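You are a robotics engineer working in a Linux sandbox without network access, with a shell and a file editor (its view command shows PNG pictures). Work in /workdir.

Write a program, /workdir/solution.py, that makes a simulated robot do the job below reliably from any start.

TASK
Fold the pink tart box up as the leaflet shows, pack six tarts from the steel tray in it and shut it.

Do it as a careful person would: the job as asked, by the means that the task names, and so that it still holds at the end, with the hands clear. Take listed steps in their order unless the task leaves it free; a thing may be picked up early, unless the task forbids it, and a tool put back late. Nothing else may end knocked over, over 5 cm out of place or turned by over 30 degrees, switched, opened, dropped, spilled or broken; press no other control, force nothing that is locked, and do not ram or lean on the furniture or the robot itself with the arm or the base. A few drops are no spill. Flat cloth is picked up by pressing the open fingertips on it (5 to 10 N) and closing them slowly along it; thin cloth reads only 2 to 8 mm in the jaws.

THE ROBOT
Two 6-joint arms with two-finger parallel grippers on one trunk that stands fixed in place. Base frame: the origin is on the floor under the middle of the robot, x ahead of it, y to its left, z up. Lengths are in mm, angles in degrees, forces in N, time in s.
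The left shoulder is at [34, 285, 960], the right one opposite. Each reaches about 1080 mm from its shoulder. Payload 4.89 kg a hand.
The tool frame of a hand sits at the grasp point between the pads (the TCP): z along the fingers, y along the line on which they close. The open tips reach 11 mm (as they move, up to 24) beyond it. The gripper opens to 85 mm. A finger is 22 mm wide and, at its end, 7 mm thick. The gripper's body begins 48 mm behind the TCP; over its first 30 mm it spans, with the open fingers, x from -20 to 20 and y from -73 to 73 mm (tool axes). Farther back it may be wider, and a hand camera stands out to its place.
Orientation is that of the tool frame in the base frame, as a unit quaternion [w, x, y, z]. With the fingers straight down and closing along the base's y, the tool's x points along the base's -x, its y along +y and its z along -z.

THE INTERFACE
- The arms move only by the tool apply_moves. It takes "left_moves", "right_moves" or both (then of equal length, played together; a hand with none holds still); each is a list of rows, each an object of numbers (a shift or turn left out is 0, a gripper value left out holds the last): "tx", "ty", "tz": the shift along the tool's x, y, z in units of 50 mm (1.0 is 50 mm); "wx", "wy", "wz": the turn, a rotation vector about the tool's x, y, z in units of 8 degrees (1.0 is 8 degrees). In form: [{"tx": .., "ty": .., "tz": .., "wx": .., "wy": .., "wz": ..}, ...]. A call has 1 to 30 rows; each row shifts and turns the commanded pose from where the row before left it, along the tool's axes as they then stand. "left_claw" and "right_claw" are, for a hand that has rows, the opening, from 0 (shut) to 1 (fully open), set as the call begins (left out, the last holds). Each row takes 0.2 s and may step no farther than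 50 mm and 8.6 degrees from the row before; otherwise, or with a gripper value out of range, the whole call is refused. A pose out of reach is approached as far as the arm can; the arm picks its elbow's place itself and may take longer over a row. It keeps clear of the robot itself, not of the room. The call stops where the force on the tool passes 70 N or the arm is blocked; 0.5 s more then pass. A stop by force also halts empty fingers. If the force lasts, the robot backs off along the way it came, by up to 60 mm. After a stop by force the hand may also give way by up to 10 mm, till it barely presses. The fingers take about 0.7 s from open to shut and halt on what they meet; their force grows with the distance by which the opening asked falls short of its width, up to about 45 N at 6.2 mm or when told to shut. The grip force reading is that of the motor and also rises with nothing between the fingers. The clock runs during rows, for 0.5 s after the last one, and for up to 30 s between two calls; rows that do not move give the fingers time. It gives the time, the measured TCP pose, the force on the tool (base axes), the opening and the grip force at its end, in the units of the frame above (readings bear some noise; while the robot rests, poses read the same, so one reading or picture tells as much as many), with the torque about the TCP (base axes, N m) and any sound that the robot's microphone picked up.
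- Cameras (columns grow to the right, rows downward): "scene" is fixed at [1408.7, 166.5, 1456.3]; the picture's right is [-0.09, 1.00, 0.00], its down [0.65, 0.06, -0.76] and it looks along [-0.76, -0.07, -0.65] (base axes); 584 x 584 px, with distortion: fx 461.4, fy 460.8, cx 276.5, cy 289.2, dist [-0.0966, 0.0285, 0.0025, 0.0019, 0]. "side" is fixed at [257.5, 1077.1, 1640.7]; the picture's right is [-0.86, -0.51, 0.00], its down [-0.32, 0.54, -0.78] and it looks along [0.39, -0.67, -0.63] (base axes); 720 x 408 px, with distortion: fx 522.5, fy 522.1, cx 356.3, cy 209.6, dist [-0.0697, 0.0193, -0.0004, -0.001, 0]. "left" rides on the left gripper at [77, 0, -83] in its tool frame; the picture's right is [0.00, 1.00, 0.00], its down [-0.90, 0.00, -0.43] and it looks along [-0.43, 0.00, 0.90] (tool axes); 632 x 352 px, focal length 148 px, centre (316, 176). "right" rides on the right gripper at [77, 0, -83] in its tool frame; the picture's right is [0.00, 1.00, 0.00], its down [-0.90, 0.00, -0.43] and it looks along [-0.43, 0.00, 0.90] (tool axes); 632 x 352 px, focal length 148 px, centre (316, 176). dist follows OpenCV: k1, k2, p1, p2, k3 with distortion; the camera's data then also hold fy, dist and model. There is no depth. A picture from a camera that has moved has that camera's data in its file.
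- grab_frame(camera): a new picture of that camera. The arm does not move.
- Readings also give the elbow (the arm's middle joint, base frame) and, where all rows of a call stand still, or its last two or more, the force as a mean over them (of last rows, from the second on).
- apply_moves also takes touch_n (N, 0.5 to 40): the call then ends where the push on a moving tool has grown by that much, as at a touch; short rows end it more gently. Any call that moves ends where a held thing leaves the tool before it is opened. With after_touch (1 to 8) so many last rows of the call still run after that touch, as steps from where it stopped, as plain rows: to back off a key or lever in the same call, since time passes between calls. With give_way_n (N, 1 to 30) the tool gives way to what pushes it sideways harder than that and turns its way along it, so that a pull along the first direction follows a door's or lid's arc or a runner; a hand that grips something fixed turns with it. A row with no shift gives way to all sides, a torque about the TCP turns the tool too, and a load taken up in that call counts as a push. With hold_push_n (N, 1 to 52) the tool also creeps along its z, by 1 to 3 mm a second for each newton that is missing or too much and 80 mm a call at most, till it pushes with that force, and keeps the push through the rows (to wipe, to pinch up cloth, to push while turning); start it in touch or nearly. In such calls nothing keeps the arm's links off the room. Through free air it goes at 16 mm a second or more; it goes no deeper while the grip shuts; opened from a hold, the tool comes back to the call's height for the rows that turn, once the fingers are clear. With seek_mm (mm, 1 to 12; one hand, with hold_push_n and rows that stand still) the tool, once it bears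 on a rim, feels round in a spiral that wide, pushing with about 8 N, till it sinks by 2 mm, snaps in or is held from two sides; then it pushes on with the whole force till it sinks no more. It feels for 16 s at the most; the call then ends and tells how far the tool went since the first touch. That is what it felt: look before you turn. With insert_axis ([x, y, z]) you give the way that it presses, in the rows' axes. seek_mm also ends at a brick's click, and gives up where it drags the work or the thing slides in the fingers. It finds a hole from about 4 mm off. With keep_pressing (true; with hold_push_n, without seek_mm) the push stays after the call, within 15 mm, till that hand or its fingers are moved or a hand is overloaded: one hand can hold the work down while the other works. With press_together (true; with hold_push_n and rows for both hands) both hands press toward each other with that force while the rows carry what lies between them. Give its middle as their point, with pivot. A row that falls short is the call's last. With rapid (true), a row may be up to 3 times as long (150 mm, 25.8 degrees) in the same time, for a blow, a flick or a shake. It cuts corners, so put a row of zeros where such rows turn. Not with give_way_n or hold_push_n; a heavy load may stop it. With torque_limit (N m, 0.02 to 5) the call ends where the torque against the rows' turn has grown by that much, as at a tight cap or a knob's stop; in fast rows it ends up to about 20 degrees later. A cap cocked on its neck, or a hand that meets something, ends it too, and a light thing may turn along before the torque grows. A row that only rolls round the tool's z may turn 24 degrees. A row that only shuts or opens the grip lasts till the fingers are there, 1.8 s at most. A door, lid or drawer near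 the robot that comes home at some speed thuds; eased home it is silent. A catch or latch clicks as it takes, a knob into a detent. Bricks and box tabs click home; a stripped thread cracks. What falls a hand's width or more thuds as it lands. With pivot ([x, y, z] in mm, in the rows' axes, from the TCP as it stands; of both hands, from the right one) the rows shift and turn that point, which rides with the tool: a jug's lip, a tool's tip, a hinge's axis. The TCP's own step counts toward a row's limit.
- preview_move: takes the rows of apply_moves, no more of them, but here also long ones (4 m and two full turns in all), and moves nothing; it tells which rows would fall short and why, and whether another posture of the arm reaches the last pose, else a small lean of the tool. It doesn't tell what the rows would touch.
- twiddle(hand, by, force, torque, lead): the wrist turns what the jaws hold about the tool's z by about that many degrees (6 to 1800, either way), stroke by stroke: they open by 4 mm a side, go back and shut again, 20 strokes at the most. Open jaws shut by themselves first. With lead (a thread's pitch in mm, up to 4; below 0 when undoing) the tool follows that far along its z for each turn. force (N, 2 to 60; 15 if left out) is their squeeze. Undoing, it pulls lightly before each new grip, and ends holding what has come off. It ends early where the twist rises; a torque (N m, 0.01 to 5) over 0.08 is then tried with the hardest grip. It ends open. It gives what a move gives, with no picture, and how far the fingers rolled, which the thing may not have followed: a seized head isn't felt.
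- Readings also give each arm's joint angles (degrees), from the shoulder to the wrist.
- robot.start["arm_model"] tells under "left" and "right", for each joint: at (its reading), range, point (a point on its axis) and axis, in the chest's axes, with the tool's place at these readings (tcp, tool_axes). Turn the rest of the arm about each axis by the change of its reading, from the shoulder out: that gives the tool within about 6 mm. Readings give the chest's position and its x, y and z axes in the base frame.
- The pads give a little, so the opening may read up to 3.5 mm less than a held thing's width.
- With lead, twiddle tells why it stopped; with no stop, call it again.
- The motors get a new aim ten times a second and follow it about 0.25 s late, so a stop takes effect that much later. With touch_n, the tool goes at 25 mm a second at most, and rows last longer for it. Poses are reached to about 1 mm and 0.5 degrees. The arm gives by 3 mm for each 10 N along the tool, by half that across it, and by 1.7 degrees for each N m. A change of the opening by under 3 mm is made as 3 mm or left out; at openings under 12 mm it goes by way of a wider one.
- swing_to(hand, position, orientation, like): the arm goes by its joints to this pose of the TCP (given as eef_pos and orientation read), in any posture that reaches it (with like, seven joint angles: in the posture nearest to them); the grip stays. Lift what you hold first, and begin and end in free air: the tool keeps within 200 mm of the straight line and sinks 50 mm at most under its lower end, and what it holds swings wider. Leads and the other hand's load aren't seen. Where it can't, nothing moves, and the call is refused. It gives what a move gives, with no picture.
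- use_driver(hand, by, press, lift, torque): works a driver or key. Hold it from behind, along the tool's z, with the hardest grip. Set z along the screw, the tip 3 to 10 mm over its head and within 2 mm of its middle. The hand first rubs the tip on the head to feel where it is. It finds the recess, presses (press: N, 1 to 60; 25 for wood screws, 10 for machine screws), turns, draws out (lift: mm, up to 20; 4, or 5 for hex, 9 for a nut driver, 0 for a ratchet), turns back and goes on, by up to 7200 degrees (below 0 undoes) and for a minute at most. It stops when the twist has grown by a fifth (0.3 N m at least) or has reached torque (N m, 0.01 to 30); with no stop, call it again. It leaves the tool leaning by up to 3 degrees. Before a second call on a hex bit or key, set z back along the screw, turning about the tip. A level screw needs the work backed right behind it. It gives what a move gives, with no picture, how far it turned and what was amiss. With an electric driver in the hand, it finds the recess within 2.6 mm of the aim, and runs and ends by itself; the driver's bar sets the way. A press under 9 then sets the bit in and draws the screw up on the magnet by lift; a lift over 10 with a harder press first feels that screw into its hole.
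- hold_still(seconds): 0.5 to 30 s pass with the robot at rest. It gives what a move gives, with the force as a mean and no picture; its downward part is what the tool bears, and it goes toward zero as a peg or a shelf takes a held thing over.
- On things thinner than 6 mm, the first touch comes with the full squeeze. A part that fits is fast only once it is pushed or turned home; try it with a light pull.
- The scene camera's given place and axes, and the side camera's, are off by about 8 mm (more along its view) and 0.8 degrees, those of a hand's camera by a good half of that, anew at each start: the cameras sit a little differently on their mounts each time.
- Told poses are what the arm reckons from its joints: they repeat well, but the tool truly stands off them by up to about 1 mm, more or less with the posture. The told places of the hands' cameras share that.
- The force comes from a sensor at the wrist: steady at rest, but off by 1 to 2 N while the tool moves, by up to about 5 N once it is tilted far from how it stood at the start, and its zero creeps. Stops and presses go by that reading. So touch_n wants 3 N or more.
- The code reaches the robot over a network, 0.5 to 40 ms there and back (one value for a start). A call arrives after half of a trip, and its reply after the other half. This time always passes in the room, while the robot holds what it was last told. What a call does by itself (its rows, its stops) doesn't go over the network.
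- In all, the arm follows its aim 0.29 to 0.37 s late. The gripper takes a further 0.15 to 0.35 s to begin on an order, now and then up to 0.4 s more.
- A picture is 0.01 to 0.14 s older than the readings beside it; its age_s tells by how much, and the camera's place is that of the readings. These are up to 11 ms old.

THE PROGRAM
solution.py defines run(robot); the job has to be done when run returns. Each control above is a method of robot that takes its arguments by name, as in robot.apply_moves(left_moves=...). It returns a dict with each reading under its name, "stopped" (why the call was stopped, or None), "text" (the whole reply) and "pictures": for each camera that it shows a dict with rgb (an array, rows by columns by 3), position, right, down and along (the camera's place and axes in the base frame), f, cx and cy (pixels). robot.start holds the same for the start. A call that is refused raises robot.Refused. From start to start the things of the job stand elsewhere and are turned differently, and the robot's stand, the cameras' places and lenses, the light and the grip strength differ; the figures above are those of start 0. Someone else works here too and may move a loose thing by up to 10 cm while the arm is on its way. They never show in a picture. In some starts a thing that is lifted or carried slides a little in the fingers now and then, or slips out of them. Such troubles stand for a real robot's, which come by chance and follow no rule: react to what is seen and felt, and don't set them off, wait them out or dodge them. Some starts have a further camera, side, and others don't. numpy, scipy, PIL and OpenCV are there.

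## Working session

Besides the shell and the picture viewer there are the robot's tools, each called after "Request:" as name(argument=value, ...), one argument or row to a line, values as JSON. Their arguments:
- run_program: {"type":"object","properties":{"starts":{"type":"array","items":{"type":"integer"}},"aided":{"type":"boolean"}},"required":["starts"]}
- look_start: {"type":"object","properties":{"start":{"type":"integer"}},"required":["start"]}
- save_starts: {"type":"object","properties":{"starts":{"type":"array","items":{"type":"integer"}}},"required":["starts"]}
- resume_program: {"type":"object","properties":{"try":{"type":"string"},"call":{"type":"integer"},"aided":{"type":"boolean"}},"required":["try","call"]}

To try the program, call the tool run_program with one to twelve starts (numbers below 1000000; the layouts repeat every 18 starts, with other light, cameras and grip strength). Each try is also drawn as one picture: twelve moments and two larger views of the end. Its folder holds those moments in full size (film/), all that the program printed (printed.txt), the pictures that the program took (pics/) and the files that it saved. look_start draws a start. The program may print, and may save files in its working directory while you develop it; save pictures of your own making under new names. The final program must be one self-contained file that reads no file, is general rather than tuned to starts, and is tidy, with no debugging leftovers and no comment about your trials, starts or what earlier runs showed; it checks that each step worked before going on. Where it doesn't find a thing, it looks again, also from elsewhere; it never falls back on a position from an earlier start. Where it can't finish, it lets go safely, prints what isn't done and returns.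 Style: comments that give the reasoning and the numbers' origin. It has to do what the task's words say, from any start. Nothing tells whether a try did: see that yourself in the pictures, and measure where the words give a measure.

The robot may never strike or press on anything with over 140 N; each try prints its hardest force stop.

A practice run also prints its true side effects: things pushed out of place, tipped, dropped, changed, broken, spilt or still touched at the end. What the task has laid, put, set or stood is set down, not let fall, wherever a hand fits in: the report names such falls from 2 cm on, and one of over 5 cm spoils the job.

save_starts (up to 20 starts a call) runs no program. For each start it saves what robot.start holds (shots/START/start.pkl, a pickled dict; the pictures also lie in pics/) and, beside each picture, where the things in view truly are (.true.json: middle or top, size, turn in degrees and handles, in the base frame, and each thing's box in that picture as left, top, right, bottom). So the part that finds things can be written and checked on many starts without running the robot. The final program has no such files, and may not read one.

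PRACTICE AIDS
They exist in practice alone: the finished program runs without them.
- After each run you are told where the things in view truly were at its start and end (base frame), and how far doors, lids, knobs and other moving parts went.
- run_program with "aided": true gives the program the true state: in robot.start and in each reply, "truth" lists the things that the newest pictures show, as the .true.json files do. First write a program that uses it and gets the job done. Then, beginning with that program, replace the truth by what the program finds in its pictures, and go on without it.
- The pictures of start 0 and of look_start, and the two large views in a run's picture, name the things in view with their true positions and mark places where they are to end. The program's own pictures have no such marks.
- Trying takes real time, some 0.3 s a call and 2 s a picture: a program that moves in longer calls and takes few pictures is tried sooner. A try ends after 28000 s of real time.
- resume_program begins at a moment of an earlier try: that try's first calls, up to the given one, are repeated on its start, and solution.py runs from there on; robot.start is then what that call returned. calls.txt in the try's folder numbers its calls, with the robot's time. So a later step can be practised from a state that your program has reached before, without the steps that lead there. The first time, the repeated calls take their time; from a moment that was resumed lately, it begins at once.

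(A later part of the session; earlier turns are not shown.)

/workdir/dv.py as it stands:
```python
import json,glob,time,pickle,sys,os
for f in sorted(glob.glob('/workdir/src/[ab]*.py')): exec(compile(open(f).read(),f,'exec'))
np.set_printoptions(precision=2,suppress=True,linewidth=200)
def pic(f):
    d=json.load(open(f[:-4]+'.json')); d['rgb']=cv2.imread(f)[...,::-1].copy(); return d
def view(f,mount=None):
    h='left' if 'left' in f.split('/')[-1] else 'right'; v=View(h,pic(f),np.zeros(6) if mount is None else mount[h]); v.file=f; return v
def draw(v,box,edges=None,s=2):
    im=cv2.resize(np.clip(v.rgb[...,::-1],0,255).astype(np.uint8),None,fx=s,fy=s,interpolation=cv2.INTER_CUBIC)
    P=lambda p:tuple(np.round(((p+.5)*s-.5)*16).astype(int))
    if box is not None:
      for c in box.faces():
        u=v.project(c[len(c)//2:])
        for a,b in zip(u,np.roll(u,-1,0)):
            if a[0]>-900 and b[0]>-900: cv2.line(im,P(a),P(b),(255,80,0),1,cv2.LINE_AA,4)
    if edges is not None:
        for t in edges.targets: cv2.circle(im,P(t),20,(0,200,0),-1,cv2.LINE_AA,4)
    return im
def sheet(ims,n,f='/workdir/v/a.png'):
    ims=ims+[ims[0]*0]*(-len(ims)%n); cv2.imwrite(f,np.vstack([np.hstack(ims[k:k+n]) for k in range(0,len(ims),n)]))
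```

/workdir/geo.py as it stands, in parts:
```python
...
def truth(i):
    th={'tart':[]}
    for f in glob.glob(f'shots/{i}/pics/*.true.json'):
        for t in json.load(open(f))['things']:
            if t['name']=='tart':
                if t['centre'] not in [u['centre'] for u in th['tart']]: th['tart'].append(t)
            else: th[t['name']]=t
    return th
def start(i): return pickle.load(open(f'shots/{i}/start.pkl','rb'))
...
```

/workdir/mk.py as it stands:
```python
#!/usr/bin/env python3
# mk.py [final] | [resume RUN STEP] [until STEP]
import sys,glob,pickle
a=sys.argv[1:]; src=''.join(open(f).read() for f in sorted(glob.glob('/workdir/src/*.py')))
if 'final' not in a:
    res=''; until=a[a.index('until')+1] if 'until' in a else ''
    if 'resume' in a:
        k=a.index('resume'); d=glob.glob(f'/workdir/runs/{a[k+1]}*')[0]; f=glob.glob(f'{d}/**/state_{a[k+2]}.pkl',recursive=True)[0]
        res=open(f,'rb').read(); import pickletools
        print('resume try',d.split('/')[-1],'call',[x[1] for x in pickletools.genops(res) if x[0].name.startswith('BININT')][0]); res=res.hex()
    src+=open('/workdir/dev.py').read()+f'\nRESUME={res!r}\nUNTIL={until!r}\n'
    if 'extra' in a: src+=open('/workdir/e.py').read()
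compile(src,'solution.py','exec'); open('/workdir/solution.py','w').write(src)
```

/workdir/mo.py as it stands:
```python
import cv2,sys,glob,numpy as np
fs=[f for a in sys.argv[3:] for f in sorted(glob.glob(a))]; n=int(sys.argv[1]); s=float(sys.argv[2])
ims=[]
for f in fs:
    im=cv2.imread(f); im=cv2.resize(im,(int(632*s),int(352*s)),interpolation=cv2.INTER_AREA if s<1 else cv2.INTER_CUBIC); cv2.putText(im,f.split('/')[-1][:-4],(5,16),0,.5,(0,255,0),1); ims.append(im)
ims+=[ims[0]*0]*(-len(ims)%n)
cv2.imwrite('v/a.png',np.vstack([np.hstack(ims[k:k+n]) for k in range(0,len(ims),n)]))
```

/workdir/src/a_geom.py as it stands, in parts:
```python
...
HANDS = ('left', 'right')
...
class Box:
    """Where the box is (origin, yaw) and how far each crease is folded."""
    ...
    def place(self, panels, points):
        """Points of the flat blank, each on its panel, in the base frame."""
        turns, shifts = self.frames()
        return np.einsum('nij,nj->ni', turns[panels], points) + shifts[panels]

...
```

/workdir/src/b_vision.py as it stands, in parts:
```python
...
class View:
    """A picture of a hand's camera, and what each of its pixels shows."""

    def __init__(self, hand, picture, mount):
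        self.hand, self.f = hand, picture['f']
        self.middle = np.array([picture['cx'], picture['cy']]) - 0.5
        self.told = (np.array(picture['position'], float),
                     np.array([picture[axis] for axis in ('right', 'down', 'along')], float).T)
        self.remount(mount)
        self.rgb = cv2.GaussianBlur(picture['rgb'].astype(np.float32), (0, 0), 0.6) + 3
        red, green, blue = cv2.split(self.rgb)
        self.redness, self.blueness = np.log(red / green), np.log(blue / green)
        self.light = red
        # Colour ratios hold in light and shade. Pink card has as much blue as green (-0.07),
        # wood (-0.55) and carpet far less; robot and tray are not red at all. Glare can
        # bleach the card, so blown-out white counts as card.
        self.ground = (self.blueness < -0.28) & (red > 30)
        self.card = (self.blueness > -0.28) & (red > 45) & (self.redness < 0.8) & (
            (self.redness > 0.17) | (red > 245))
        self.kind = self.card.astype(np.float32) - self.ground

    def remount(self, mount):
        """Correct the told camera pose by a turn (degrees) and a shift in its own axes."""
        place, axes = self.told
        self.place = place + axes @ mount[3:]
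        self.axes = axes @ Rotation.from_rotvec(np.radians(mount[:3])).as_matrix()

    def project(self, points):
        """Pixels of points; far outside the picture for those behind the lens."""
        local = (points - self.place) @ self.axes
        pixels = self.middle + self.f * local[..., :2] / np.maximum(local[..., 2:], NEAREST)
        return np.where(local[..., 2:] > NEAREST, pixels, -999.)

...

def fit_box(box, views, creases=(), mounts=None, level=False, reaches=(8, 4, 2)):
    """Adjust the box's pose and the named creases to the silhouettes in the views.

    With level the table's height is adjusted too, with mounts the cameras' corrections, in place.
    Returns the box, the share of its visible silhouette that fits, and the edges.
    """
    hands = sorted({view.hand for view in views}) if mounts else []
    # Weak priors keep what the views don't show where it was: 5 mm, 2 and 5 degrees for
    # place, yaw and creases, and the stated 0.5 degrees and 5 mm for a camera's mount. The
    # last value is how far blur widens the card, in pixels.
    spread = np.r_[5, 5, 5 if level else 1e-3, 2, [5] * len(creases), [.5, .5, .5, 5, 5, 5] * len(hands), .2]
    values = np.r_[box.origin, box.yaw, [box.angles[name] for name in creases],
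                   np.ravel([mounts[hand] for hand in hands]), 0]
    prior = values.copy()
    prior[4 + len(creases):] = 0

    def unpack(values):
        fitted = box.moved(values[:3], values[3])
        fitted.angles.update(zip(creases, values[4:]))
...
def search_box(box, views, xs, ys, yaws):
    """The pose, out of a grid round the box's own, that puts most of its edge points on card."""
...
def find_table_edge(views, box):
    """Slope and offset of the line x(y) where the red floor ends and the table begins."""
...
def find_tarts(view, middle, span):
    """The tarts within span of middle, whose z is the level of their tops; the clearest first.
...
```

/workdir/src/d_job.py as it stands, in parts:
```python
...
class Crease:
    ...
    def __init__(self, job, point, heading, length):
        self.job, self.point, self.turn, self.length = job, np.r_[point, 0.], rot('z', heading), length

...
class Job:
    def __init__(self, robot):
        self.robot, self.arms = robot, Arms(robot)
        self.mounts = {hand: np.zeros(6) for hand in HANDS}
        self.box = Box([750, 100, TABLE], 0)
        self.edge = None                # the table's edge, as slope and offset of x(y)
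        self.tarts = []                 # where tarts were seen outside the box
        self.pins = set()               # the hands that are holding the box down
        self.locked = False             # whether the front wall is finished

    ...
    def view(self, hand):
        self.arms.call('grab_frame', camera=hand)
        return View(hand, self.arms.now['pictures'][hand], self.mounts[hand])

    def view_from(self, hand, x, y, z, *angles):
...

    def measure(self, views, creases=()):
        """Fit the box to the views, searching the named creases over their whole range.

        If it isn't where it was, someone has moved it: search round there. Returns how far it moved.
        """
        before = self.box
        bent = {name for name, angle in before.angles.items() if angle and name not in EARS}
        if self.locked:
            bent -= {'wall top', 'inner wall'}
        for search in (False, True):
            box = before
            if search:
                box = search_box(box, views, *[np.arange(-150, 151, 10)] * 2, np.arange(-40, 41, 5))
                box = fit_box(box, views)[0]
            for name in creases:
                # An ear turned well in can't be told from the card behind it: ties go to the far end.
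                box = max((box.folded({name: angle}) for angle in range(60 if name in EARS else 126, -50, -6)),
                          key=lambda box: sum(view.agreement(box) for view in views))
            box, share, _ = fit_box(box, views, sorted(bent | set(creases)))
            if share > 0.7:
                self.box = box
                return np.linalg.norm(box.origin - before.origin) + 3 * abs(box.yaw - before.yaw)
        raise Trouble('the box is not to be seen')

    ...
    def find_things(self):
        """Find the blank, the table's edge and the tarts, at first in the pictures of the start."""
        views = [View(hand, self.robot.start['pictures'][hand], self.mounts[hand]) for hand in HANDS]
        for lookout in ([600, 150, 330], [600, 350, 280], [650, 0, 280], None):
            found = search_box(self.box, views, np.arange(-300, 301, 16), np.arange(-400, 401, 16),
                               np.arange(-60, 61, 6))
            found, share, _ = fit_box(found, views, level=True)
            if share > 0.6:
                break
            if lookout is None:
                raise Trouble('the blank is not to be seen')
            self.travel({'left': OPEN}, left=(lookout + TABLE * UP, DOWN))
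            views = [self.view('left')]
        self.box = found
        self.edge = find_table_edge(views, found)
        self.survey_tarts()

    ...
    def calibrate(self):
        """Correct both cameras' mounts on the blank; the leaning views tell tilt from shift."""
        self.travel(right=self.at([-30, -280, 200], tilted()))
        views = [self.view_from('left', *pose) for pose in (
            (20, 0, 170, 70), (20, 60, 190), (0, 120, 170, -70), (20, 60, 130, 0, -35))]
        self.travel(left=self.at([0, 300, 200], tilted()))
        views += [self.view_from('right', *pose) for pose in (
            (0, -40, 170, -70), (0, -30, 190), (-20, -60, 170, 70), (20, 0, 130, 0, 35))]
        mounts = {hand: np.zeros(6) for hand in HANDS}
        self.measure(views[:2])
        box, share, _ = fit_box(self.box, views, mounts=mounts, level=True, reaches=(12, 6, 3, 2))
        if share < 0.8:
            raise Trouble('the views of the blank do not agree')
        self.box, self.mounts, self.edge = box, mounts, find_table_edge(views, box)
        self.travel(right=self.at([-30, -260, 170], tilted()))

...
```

```bash
cd /workdir; python3 - <<'E'
p='src/d_job.py'; s=open(p).read()
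s=s.replace("""        self.mounts = {hand: np.zeros(6) for hand in HANDS}
        self.box = Box""","""        self.mounts = None              # corrections of the cameras' told poses, once known
        self.box = Box""")
s=s.replace("""self.arms.now['pictures'][hand], self.mounts[hand])
""","""self.arms.now['pictures'][hand], self.mounts)
""")
s=s.replace("View(hand, self.robot.start['pictures'][hand], self.mounts[hand])","View(hand, self.robot.start['pictures'][hand], None)")
s=s.replace("""    def measure(self, views, creases=()):""","""    def fit(self, box, views, creases=()):
        \"\"\"Until the cameras are calibrated, their mounts and the table's height have to give too.\"\"\"
        if self.mounts:
            return fit_box(box, views, creases)[:2]
        return fit_box(box, views, creases, {hand: np.zeros(6) for hand in HANDS}, (12, 6, 3, 2))[:2]

    def measure(self, views, creases=()):""")
s=s.replace("box = fit_box(box, views)[0]","box = self.fit(box, views)[0]")
s=s.replace("box, share, _ = fit_box(box, views, sorted(bent | set(creases)))","box, share = self.fit(box, views, sorted(bent | set(creases)))")
s=s.replace("found, share, _ = fit_box(found, views, level=True)","found, share = self.fit(found, views)")
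s=s.replace("fit_box(self.box, views, mounts=mounts, level=True, reaches=(12, 6, 3, 2))","fit_box(self.box, views, (), mounts, (12, 6, 3, 2))")
open(p,'w').write(s)
p='src/b_vision.py'; s=open(p).read()
s=s.replace("def __init__(self, hand, picture, mount):","def __init__(self, hand, picture, mounts):").replace("        self.remount(mount)\n","        self.remount(mounts[hand] if mounts else np.zeros(6))\n")
s=s.replace("mounts=None, level=False, reaches","mounts=None, reaches").replace("With level the table's height is adjusted too, with mounts the cameras' corrections, in place.","With mounts the table's height is adjusted too, and these corrections of the cameras, in place.").replace("5 if level else 1e-3","5 if mounts else 1e-3")
open(p,'w').write(s)
p='dv.py'; s=open(p).read()
s=s.replace("np.zeros(6) if mount is None else mount[h])","mount)")
open(p,'w').write(s)
E
cat > t9.py <<'E'
from dv import *
import geo
EDGE={0:539,1:586,2:536,3:583,4:633,5:536,6:578,7:581,8:534,9:584,10:581,11:490,12:581,13:486,14:633,15:630,16:586,17:533}
for i in range(36):
    S=geo.start(i); b=geo.truth(i)['pink tart box']; views=[View(h,S['pictures'][h],None) for h in HANDS]; t=time.time()
    f=search_box(Box([750,100,740],0),views,np.arange(-300,301,16),np.arange(-400,401,16),np.arange(-60,61,6))
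    f,q,_=fit_box(f,views,(),{h:np.zeros(6) for h in HANDS},(12,6,3,2)); e=find_table_edge(views,f)
    print(i,round(q,2),(f.origin-[*b['centre'][:2],740]).round(1),round(f.yaw-b['yaw'],1),round(np.polyval(e,130)-EDGE[i%18],1),round(np.degrees(e[0]),1),round(time.time()-t,1))
E
python3 t9.py; python3 mk.py
```

```text
0 0.95 [ 6.1 -1.7 -3.3] -0.2 2.0 0.2 1.2
1 0.95 [-1.6  1.2  0.5] 0.3 -2.4 -0.2 1.2
2 0.98 [2.7 4.6 1.2] -0.1 2.1 -0.2 1.2
3 0.87 [ 1.7 -4.3  1.3] -0.0 4.3 0.2 1.2
4 0.96 [ 1.2 -2.2  1.2] 0.4 2.5 -0.0 1.2
5 0.97 [-0.7  3.  -2.2] 0.3 -2.2 -0.2 1.2
6 0.97 [-6.4  0.   1. ] -0.2 0.1 -0.2 1.2
7 0.84 [-3.2  4.6  3.9] -0.2 0.0 -0.2 1.3
8 0.96 [-1.4  0.3  0.3] 0.3 -2.0 -0.6 1.2
9 0.89 [1.7 4.4 0.5] -0.1 2.0 -0.2 1.3
10 0.96 [-0.1 -2.6  1.2] 0.3 1.6 -0.2 1.2
11 0.97 [ 3.6 -4.4 -3.1] 0.6 -1.3 -0.0 1.2
12 0.95 [-4.9  6.6 -1.1] 0.6 0.0 -0.6 1.2
13 0.97 [-1.8  0.6  6.1] 0.7 -1.2 -0.3 1.2
14 0.89 [4.  3.1 2.3] 0.3 2.8 -0.0 1.2
15 0.87 [-1.7  1.6  0.2] 0.2 1.0 -0.8 1.3
16 0.88 [2.2 1.4 2.5] -0.1 1.0 -0.1 1.2
17 0.95 [ 2.   0.  -2.6] -0.3 4.0 -0.2 1.2
18 0.95 [-2.7 -1.8  1.8] 0.0 -5.9 -0.0 1.2
19 0.94 [-1.3 -1.9  0.2] -0.1 -2.2 0.0 1.2
20 0.93 [ 1.5 -1.1  0.9] -0.4 -0.1 0.1 1.2
21 0.93 [ 1.  -2.5 -2.4] 0.1 1.4 -0.1 1.2
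22 0.96 [4.4 3.8 2.7] 0.2 4.9 0.1 1.2
23 0.93 [-2.2  2.3  1.2] 0.2 -3.6 -0.2 1.2
24 0.94 [-4.4  4.7  1. ] 0.5 1.9 -0.1 1.2
25 0.88 [-1.5  4.9 -1.1] -0.2 0.6 -0.2 1.2
26 0.93 [-2.8  3.4  1.6] -0.1 -2.5 -0.3 1.2
27 0.93 [ 2.5 -4.3  3.1] -0.6 -2.4 0.2 1.2
28 0.92 [ 1.  -1.7  3.1] 0.1 5.2 0.2 1.1
29 0.96 [ 6.3  1.2 -0.4] -0.0 1.7 0.4 1.3
30 0.95 [-0.3 -0.5  0.6] 0.4 1.9 -0.6 1.3
31 0.98 [ 0.5 -0.7 -2.6] -0.8 0.2 0.2 1.2
32 0.95 [ 4.1  1.8 -0. ] 0.6 4.7 -0.1 1.2
33 0.93 [ 2.   5.7 -0.4] 0.1 6.1 -0.3 1.1
34 0.94 [-2.9 -0.6 -5.3] 0.3 -3.6 -0.4 1.3
35 0.89 [0.8 0.9 1.9] -0.6 1.9 0.1 1.4
```

Request:
run_program(
  starts=[5],
  aided=true,
)

```text
start 5: the program ran to its end; ended at 168 s after 73 calls; force stops 0; side effects: tart box is still touched; picture: runs/043_start5/film.png
truly, at the start (base frame, mm): pink tart box middle [710.0, 94.0, 741.0], turned -4.0 degrees; tart middle [726.0, -172.0, 754.0], turned -43.0 degrees; pink tart box inside top [710.0, 96.0, 742.0], turned -4.0 degrees; tart middle [807.0, -250.0, 754.0], turned 26.0 degrees; tart middle [649.0, -254.0, 754.0], turned -66.0 degrees; tart middle [804.0, -170.0, 754.0], turned 3.0 degrees; tart middle [647.0, -174.0, 754.0], turned -89.0 degrees; tart middle [728.0, -252.0, 754.0], turned -20.0 degrees; pink tart box left back ear middle [590.0, 204.0, 741.0], turned to 0.0 degrees (shut 90.0, open 0.0); pink tart box left side middle [583.0, 103.0, 741.0], turned to 0.0 degrees (shut 90.0, open 0.0); pink tart box back wall middle [717.0, 196.0, 741.0], turned to -0.0 degrees (shut 90.0, open 0.0); pink tart box left lid wing middle [607.0, 305.0, 741.0], turned to 0.0 degrees (shut 90.0, open 0.0); pink tart box lid middle [724.0, 293.0, 741.0], turned to 0.0 degrees (shut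 90.0, open 0.0); pink tart box left front ear middle [576.0, 1.0, 741.0], turned to -0.0 degrees (shut 90.0, open 0.0); pink tart box front wall middle [703.0, -8.0, 741.0], turned to -0.0 degrees (shut 90.0, open 0.0); pink tart box lid flap middle [730.0, 386.0, 741.0], turned to 0.0 degrees (shut 90.0, open 0.0)
truly, at the end (base frame, mm): pink tart box middle [610.0, 126.0, 741.0], turned -3.0 degrees; tart middle [726.0, -172.0, 754.0], turned -43.0 degrees; pink tart box inside top [610.0, 128.0, 742.0], turned -3.0 degrees; tart middle [807.0, -250.0, 754.0], turned 26.0 degrees; tart middle [649.0, -254.0, 754.0], turned -66.0 degrees; tart middle [804.0, -170.0, 754.0], turned 3.0 degrees; tart middle [647.0, -174.0, 754.0], turned -89.0 degrees; tart middle [728.0, -252.0, 754.0], turned -20.0 degrees; pink tart box front wall middle [604.0, 24.0, 741.0], turned to 0.0 degrees (shut 90.0, open 0.0); pink tart box wall top middle [602.0, -5.0, 741.0], turned to 0.1 degrees (shut 90.0, open 0.0); pink tart box inner wall middle [601.0, -33.0, 741.0], turned to -0.0 degrees (shut 90.0, open 0.0); pink tart box left side middle [513.0, 132.0, 767.0], turned to 98.2 degrees (shut 90.0, open 0.0); pink tart box left front ear middle [487.0, 40.0, 770.0], turned to -45.7 degrees (shut 90.0, open 0.0); pink tart box right front ear middle [731.0, 17.0, 741.0], turned to 0.0 degrees (shut 90.0, open 0.0); pink tart box right side middle [738.0, 119.0, 741.0], turned to 0.0 degrees (shut 90.0, open 0.0); pink tart box back wall middle [616.0, 228.0, 741.0], turned to 0.0 degrees (shut 90.0, open 0.0)
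truly, parts that move: pink tart box left back ear turns from 90 (shut) to 0 (open) degrees: 0 at the start, -79.8 to 0 on the way, -45.8 at the end; pink tart box left side turns from 90 (shut) to 0 (open) degrees: 0 at the start, -1.3 to 164.1 on the way, 98.2 at the end; pink tart box back wall turns from 90 (shut) to 0 (open) degrees: -0 at the start, -0 to -0 on the way, 0 at the end; pink tart box left lid wing turns from 90 (shut) to 0 (open) degrees: 0 at the start, 0 to 0.1 on the way, 0.1 at the end; pink tart box lid turns from 90 (shut) to 0 (open) degrees: 0 at the start, 0 to 0 on the way, 0 at the end; pink tart box left front ear turns from 90 (shut) to 0 (open) degrees: -0 at the start, -79.8 to -0 on the way, -45.7 at the end; pink tart box front wall turns from 90 (shut) to 0 (open) degrees: -0 at the start, -0 to -0 on the way, 0 at the end; pink tart box lid flap turns from 90 (shut) to 0 (open) degrees: 0 at the start, 0 to 0 on the way, 0 at the end
== find_things #0 t=0.0 [750. 100. 740.] 0.0
== get_ready #6 t=10.7 [709.3  97.  737.8] -3.7
  see#13 28.4 q0.96 0.1s err[-0.4  1.9 -1.8] 0.3
  see#31 58.7 q0.97 0.2s err[-1.4  0.  -1.6] 0.2
== fold_sides #32 t=62.6 [602.3 126.4 739.4] -0.7
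  see#37 75.1 q0.88 0.0s err[-0.9 -1.4 -0.6] 0.3
!! #45 92.9 fold_panel:777 l[-92  29  39]F[-1 -0  0]w29 STOP nfe=-37 nbe=-39 ns=115 |  stopped in row 4 (left hand): the held thing left the tool; 
  see#48 99.3 q0.80 0.1s err[-0.9 -1.4 -0.6] 0.3 ns=-22/85
!! #57 123.2 fold_panel:777 l[-95  30  40]F[ 0 -0  0]w30 STOP nfe=-45 nbe=-45 ns=113 |  stopped in row 4 (left hand): the held thing left the tool; 
  see#60 129.4 q0.77 0.1s err[-0.8 -1.4 -0.6] -0.2 ns=-38/97
!! #70 161.2 fold_panel:777 l[-92  30  38]F[-0 -0  0]w29 STOP nfe=-46 nbe=-46 ns=117 |  stopped in row 4 (left hand): the held thing left the tool; 
  see#73 167.5 q0.78 0.1s err[-0.7 -0.9 -0.6] -0.2 ns=-40/98
TROUBLE the near side stands at -40 degrees ['fold_sides:793', 'fold_until:786', 'require:601']
end 0 {'iw': 0, 'wt': 0, 'fw': 0, 'nfe': -46, 'nbe': -46, 'ns': 98, 'ffe': 0, 'bw': 0, 'nw': 0, 'lid': 0, 'flap': 0, 'fbe': 0, 'fs': 0}
```

```bash
cd /workdir; ls runs/043_start5 runs/043_start5/pics | head -80; cat runs/043_start5/detail.txt | cut -c1-150 | head -52; sed -n 40,50p runs/043_start5/calls.txt | cut -c1-200
```

```text
runs/043_start5:
calls.txt
detail.txt
film
film.png
m013.pkl
m031.pkl
m037.pkl
m048.pkl
m060.pkl
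m073.pkl
pics
printed.txt
solution.py
state_find_things.pkl
state_fold_sides.pkl
state_get_ready.pkl

runs/043_start5/pics:
000_left.json
000_left.png
000_right.json
000_right.png
000_scene.json
000_scene.png
000_side.json
000_side.png
002_right.json
002_right.png
005_right.json
005_right.png
007_right.json
007_right.png
017_left.json
017_left.png
020_left.json
020_left.png
023_left.json
023_left.png
025_left.json
025_left.png
028_left.json
028_left.png
032_right.json
032_right.png
034_right.json
034_right.png
037_right.json
037_right.png
039_right.json
039_right.png
048_left.json
048_left.png
062_left.json
062_left.png
078_left.json
078_left.png
094_left.json
094_left.png
== find_things #0 t=0.0 [750. 100. 740.] 0.0
#1 3.8 travel:554 r[ -23 -342  186]F[-0  0  0]w85 
#3 6.7 travel:554 r[  22 -399  186]F[0 0 0]w85 
#5 10.7 travel:554 r[ -55 -304  187]F[ 0 -0  0]w85 
== get_ready #6 t=10.7 [709.3  97.  737.8] -3.7
#7 15.0 travel:554 l[  9 209  32]F[-0 -1  0]w0 r[ -7 -94  31]F[1 0 0]w0 
#8 16.9 drag:634 l[ 10 209  10]F[ 1 -1  1]w0 r[ -6 -94  10]F[2 1 1]w0 STOP 
#9 22.2 drag:645 l[ -0 212   9]F[ 5  0 12]w0 r[-14 -92   9]F[ 5 -4 11]w0 
#10 23.4 drag:646 l[ -3 212  44]F[ 0 -0 -0]w0 r[-16 -90  44]F[ 1 -0 -0]w0 
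#11 25.9 travel:554 r[ -29 -260  171]F[-0  0  0]w0 
#12 28.4 travel:554 l[ 31  59 176]F[-0  0  0]w85 
  see#13 28.4 q0.96 0.1s err[-0.4  1.9 -1.8] 0.3
#14 30.0 travel:554 r[ -30 -280  200]F[-0  1  1]w0 
#15 33.0 travel:554 l[ 21   0 146]F[ 0 -0  0]w85 
#17 36.1 travel:554 l[ 19  59 166]F[-0 -0 -0]w85 
#19 39.2 travel:554 l[  0 120 146]F[ 0  0 -1]w85 
#21 42.5 travel:554 l[ 20  46 111]F[-1 -1 -0]w85 
#23 45.2 travel:554 l[ -1 301 199]F[ 0 -1 -0]w85 
#24 49.3 travel:554 r[  0 -40 146]F[0 0 0]w85 
#26 52.4 travel:554 r[  0 -30 166]F[ 0  0 -0]w85 
#28 55.4 travel:554 r[-20 -60 145]F[0 1 0]w85 
#30 58.7 travel:554 r[ 20  13 111]F[-1 -0  1]w85 
  see#31 58.7 q0.97 0.2s err[-1.4  0.  -1.6] 0.2
#32 62.6 travel:554 r[ -31 -259  169]F[ 0  1 -0]w85 
== fold_sides #32 t=62.6 [602.3 126.4 739.4] -0.7
#33 66.1 travel:554 r[ -1 -46  67]F[-1 -0  1]w0 
#34 69.0 pin:609 r[ -1 -45  12]F[-1 -0  1]w0 
#35 70.5 pin:612 r[ -0 -45   7]F[-8 -1 38]w0 
#36 75.1 travel:554 l[ -1  31 110]F[-0  0  0]w85 
  see#37 75.1 q0.88 0.0s err[-0.9 -1.4 -0.6] 0.3
#38 79.4 travel:554 l[-172   30   19]F[0 0 0]w29 
#39 80.3 lift_edge:740 l[-171   30    5]F[-0  0 -0]w29 
#40 81.9 lift_edge:741 l[-171   30   -6]F[-0 -1  0]w29 
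#41 82.8 lift_edge:742 l[-167   31   -6]F[-0  0 -0]w29 
#42 83.9 lift_edge:743 l[-162   31   -7]F[-11   2   1]w30 
#43 88.0 lift_edge:753 l[-150   30   23]F[-6  2 -0]w29 ns=37
#44 91.6 fold_panel:776 l[-68  29  13]F[-11  -1  31]w31 nfe=-78 nbe=-80 ns=164
#45 92.9 fold_panel:777 l[-92  29  39]F[-1 -0  0]w29 STOP nfe=-37 nbe=-39 ns=115
#46 94.8 fold_panel:777 l[-124   30  100]F[ 0 -0 -1]w29 ns=85
#47 99.3 travel:554 l[  1  31 111]F[-0 -0 -0]w85 
  see#48 99.3 q0.80 0.1s err[-0.9 -1.4 -0.6] 0.3 ns=-22/85
#49 103.8 travel:554 l[-173   30   19]F[-0 -0 -0]w30 
#50 104.7 lift_edge:740 l[-172   31    4]F[-0 -0  0]w30 
#51 106.4 lift_edge:741 l[-171   31   -5]F[-1 -0  1]w30 
#52 107.2 lift_edge:742 l[-167   30   -6]F[ 0 -0  0]w30 
#53 108.3 lift_edge:743 l[-158   31   -6]F[-0 -0 -0]w30 
#54 112.4 lift_edge:753 l[-100   32   24]F[-2 -0 -1]w30 ns=123
#55 119.1 fold_panel:776 l[-70  30  13]F[-16   1  34]w32 nfe=-80 nbe=-80 ns=164
#56 121.9 fold_panel:776 l[-70  30  13]F[-15   1  33]w32 
#57 123.2 fold_panel:777 l[-95  30  40]F[ 0 -0  0]w30 STOP nfe=-45 nbe=-45 ns=113
#58 125.1 fold_panel:777 l[-124   30   99]F[-0 -0 -0]w30 ns=97
#59 129.4 travel:554 l[ -0  30 112]F[-0 -0 -1]w85 
40 81.9 s apply_moves
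41 82.8 s apply_moves
42 83.9 s apply_moves
43 88.0 s apply_moves
44 91.6 s apply_moves
45 92.9 s apply_moves
46 94.8 s apply_moves
47 99.3 s apply_moves
48 99.3 s grab_frame
49 103.8 s apply_moves
50 104.7 s apply_moves
```

```bash
cd /workdir; python3 mo.py 2 1.2 'runs/043_start5/pics/00[257]_right.png' 'runs/043_start5/pics/0[46]*_left.png' 'runs/043_start5/pics/094_left.png'; cat runs/043_start5/pics/048_left.json | head -30; grep -n grab runs/043_start5/calls.txt | head -20
```

```text
{"position": [602.9, 234.0, 955.7], "right": [0.9999, -0.0153, -0.0023], "down": [-0.0129, -0.9034, 0.4286], "along": [-0.0086, -0.4285, -0.9035], "f": 147.9, "cx": 316.0, "cy": 176.0, "age_s": 0.111}2:2 3.8 s grab_frame
4:4 6.7 s grab_frame
6:6 10.7 s grab_frame
13:13 28.4 s grab_frame
16:16 33.0 s grab_frame
18:18 36.1 s grab_frame
20:20 39.2 s grab_frame
22:22 42.5 s grab_frame
25:25 49.3 s grab_frame
27:27 52.4 s grab_frame
29:29 55.4 s grab_frame
31:31 58.7 s grab_frame
37:37 75.1 s grab_frame
48:48 99.3 s grab_frame
60:60 129.4 s grab_frame
73:73 167.5 s grab_frame
```

View /workdir/v/a.png

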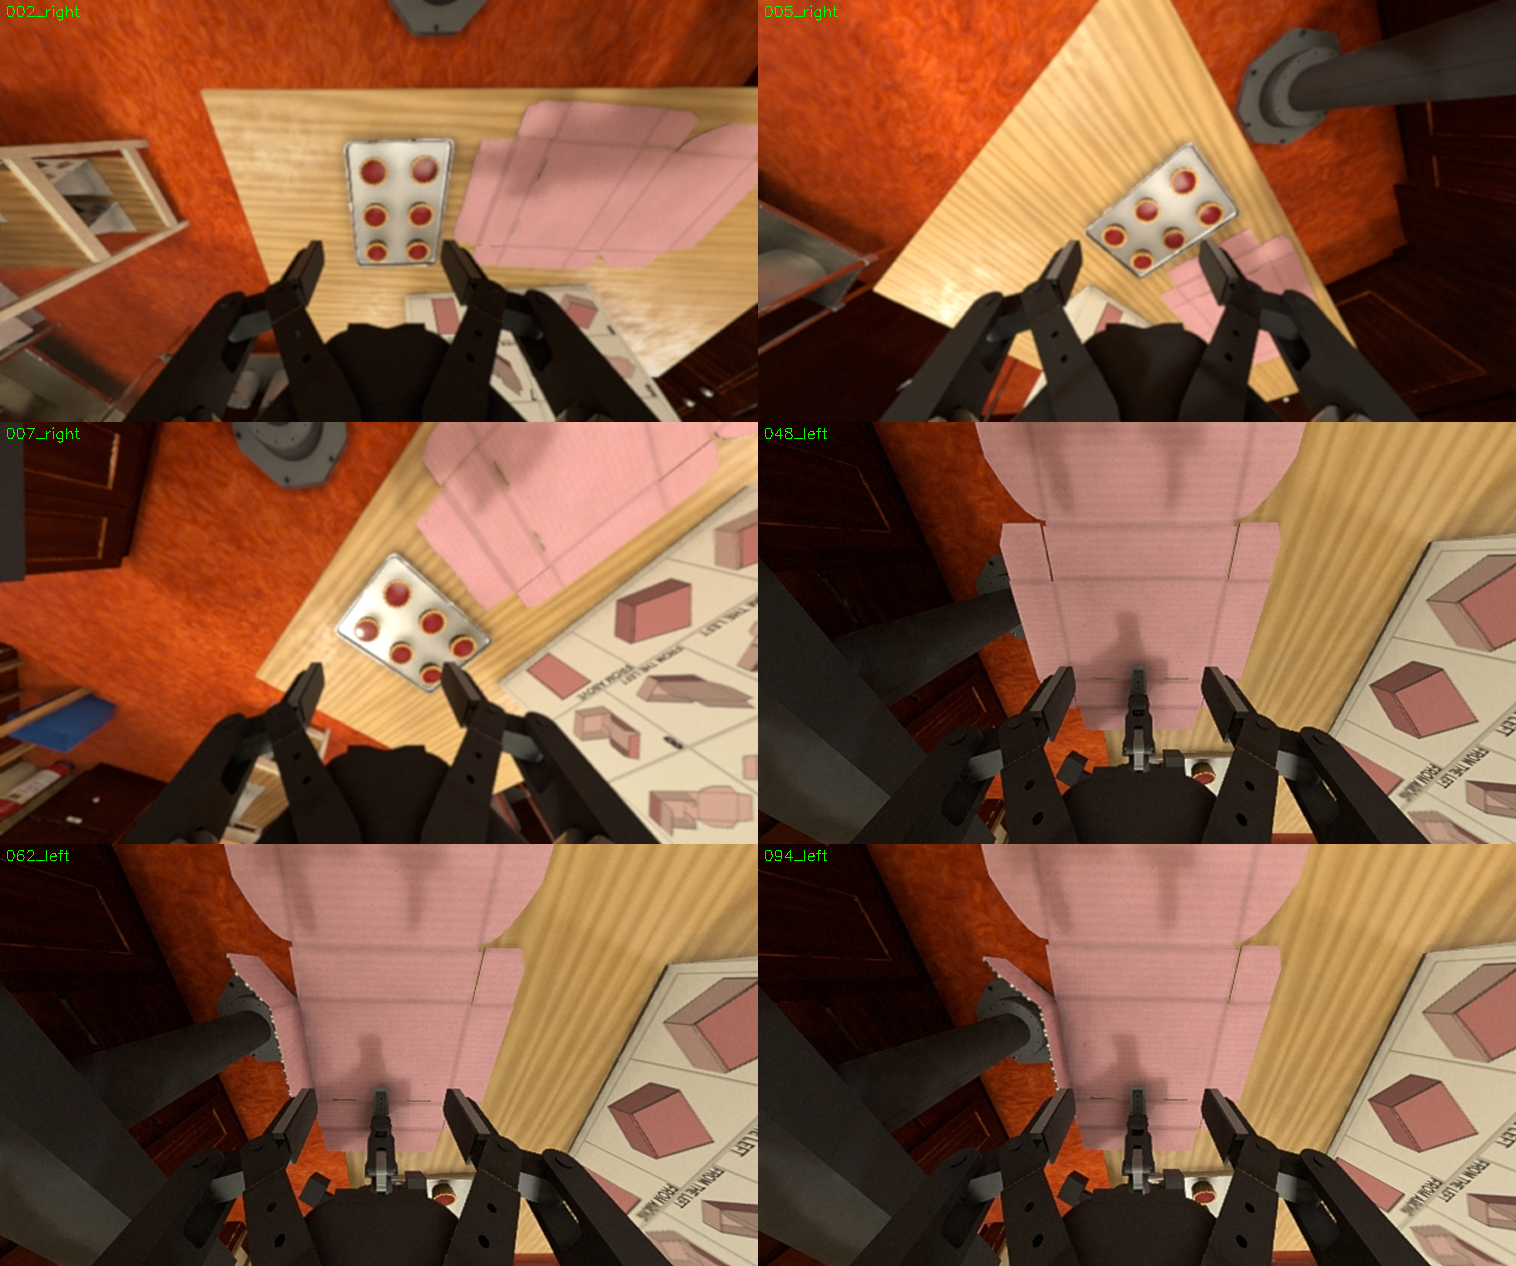

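```bash
cd /workdir; cat > t10.py <<'E'
from dv import *
T=np.array([[726,-172],[807,-250],[649,-254],[804,-170],[647,-174],[728,-252]])
ims=[]
for f in sorted(glob.glob('runs/043_start5/pics/00[257]_right.png')):
    v=view(f); r=find_tarts(v,np.array([726,-243,758.3]),320); print([(t[:2]-T[np.linalg.norm(T-t[:2],axis=1).argmin()]).round().tolist()+[int(np.linalg.norm(T-t[:2],axis=1).argmin())] for t in r])
    c=v.project(np.array([727,-212,760.])).astype(int); cr=lambda im:cv2.resize(im[c[1]-70:c[1]+70,c[0]-70:c[0]+70],None,fx=2.6,fy=2.6,interpolation=cv2.INTER_NEAREST)
    ims+=[cr(np.clip(v.rgb[...,::-1],0,255).astype(np.uint8))]+[cr(cv2.applyColorMap(np.clip(x*255,0,255).astype(np.uint8),cv2.COLORMAP_JET)) for x in (v.redness/1.5,-v.blueness/1.5+.1,(v.redness+v.blueness+.7)/2)]
sheet(ims,4)
E
python3 t10.py
```

```text
[[3.0, 3.0, 2], [-1.0, -4.0, 0], [0.0, -2.0, 5], [0.0, -1.0, 4], [4.0, 3.0, 1]]
[[4.0, -1.0, 2], [4.0, -4.0, 4], [-4.0, -1.0, 5], [-4.0, 5.0, 1], [1.0, -4.0, 0]]
[[-1.0, -4.0, 0], [1.0, -1.0, 4], [5.0, 0.0, 1], [4.0, -5.0, 3], [1.0, -4.0, 5]]
```

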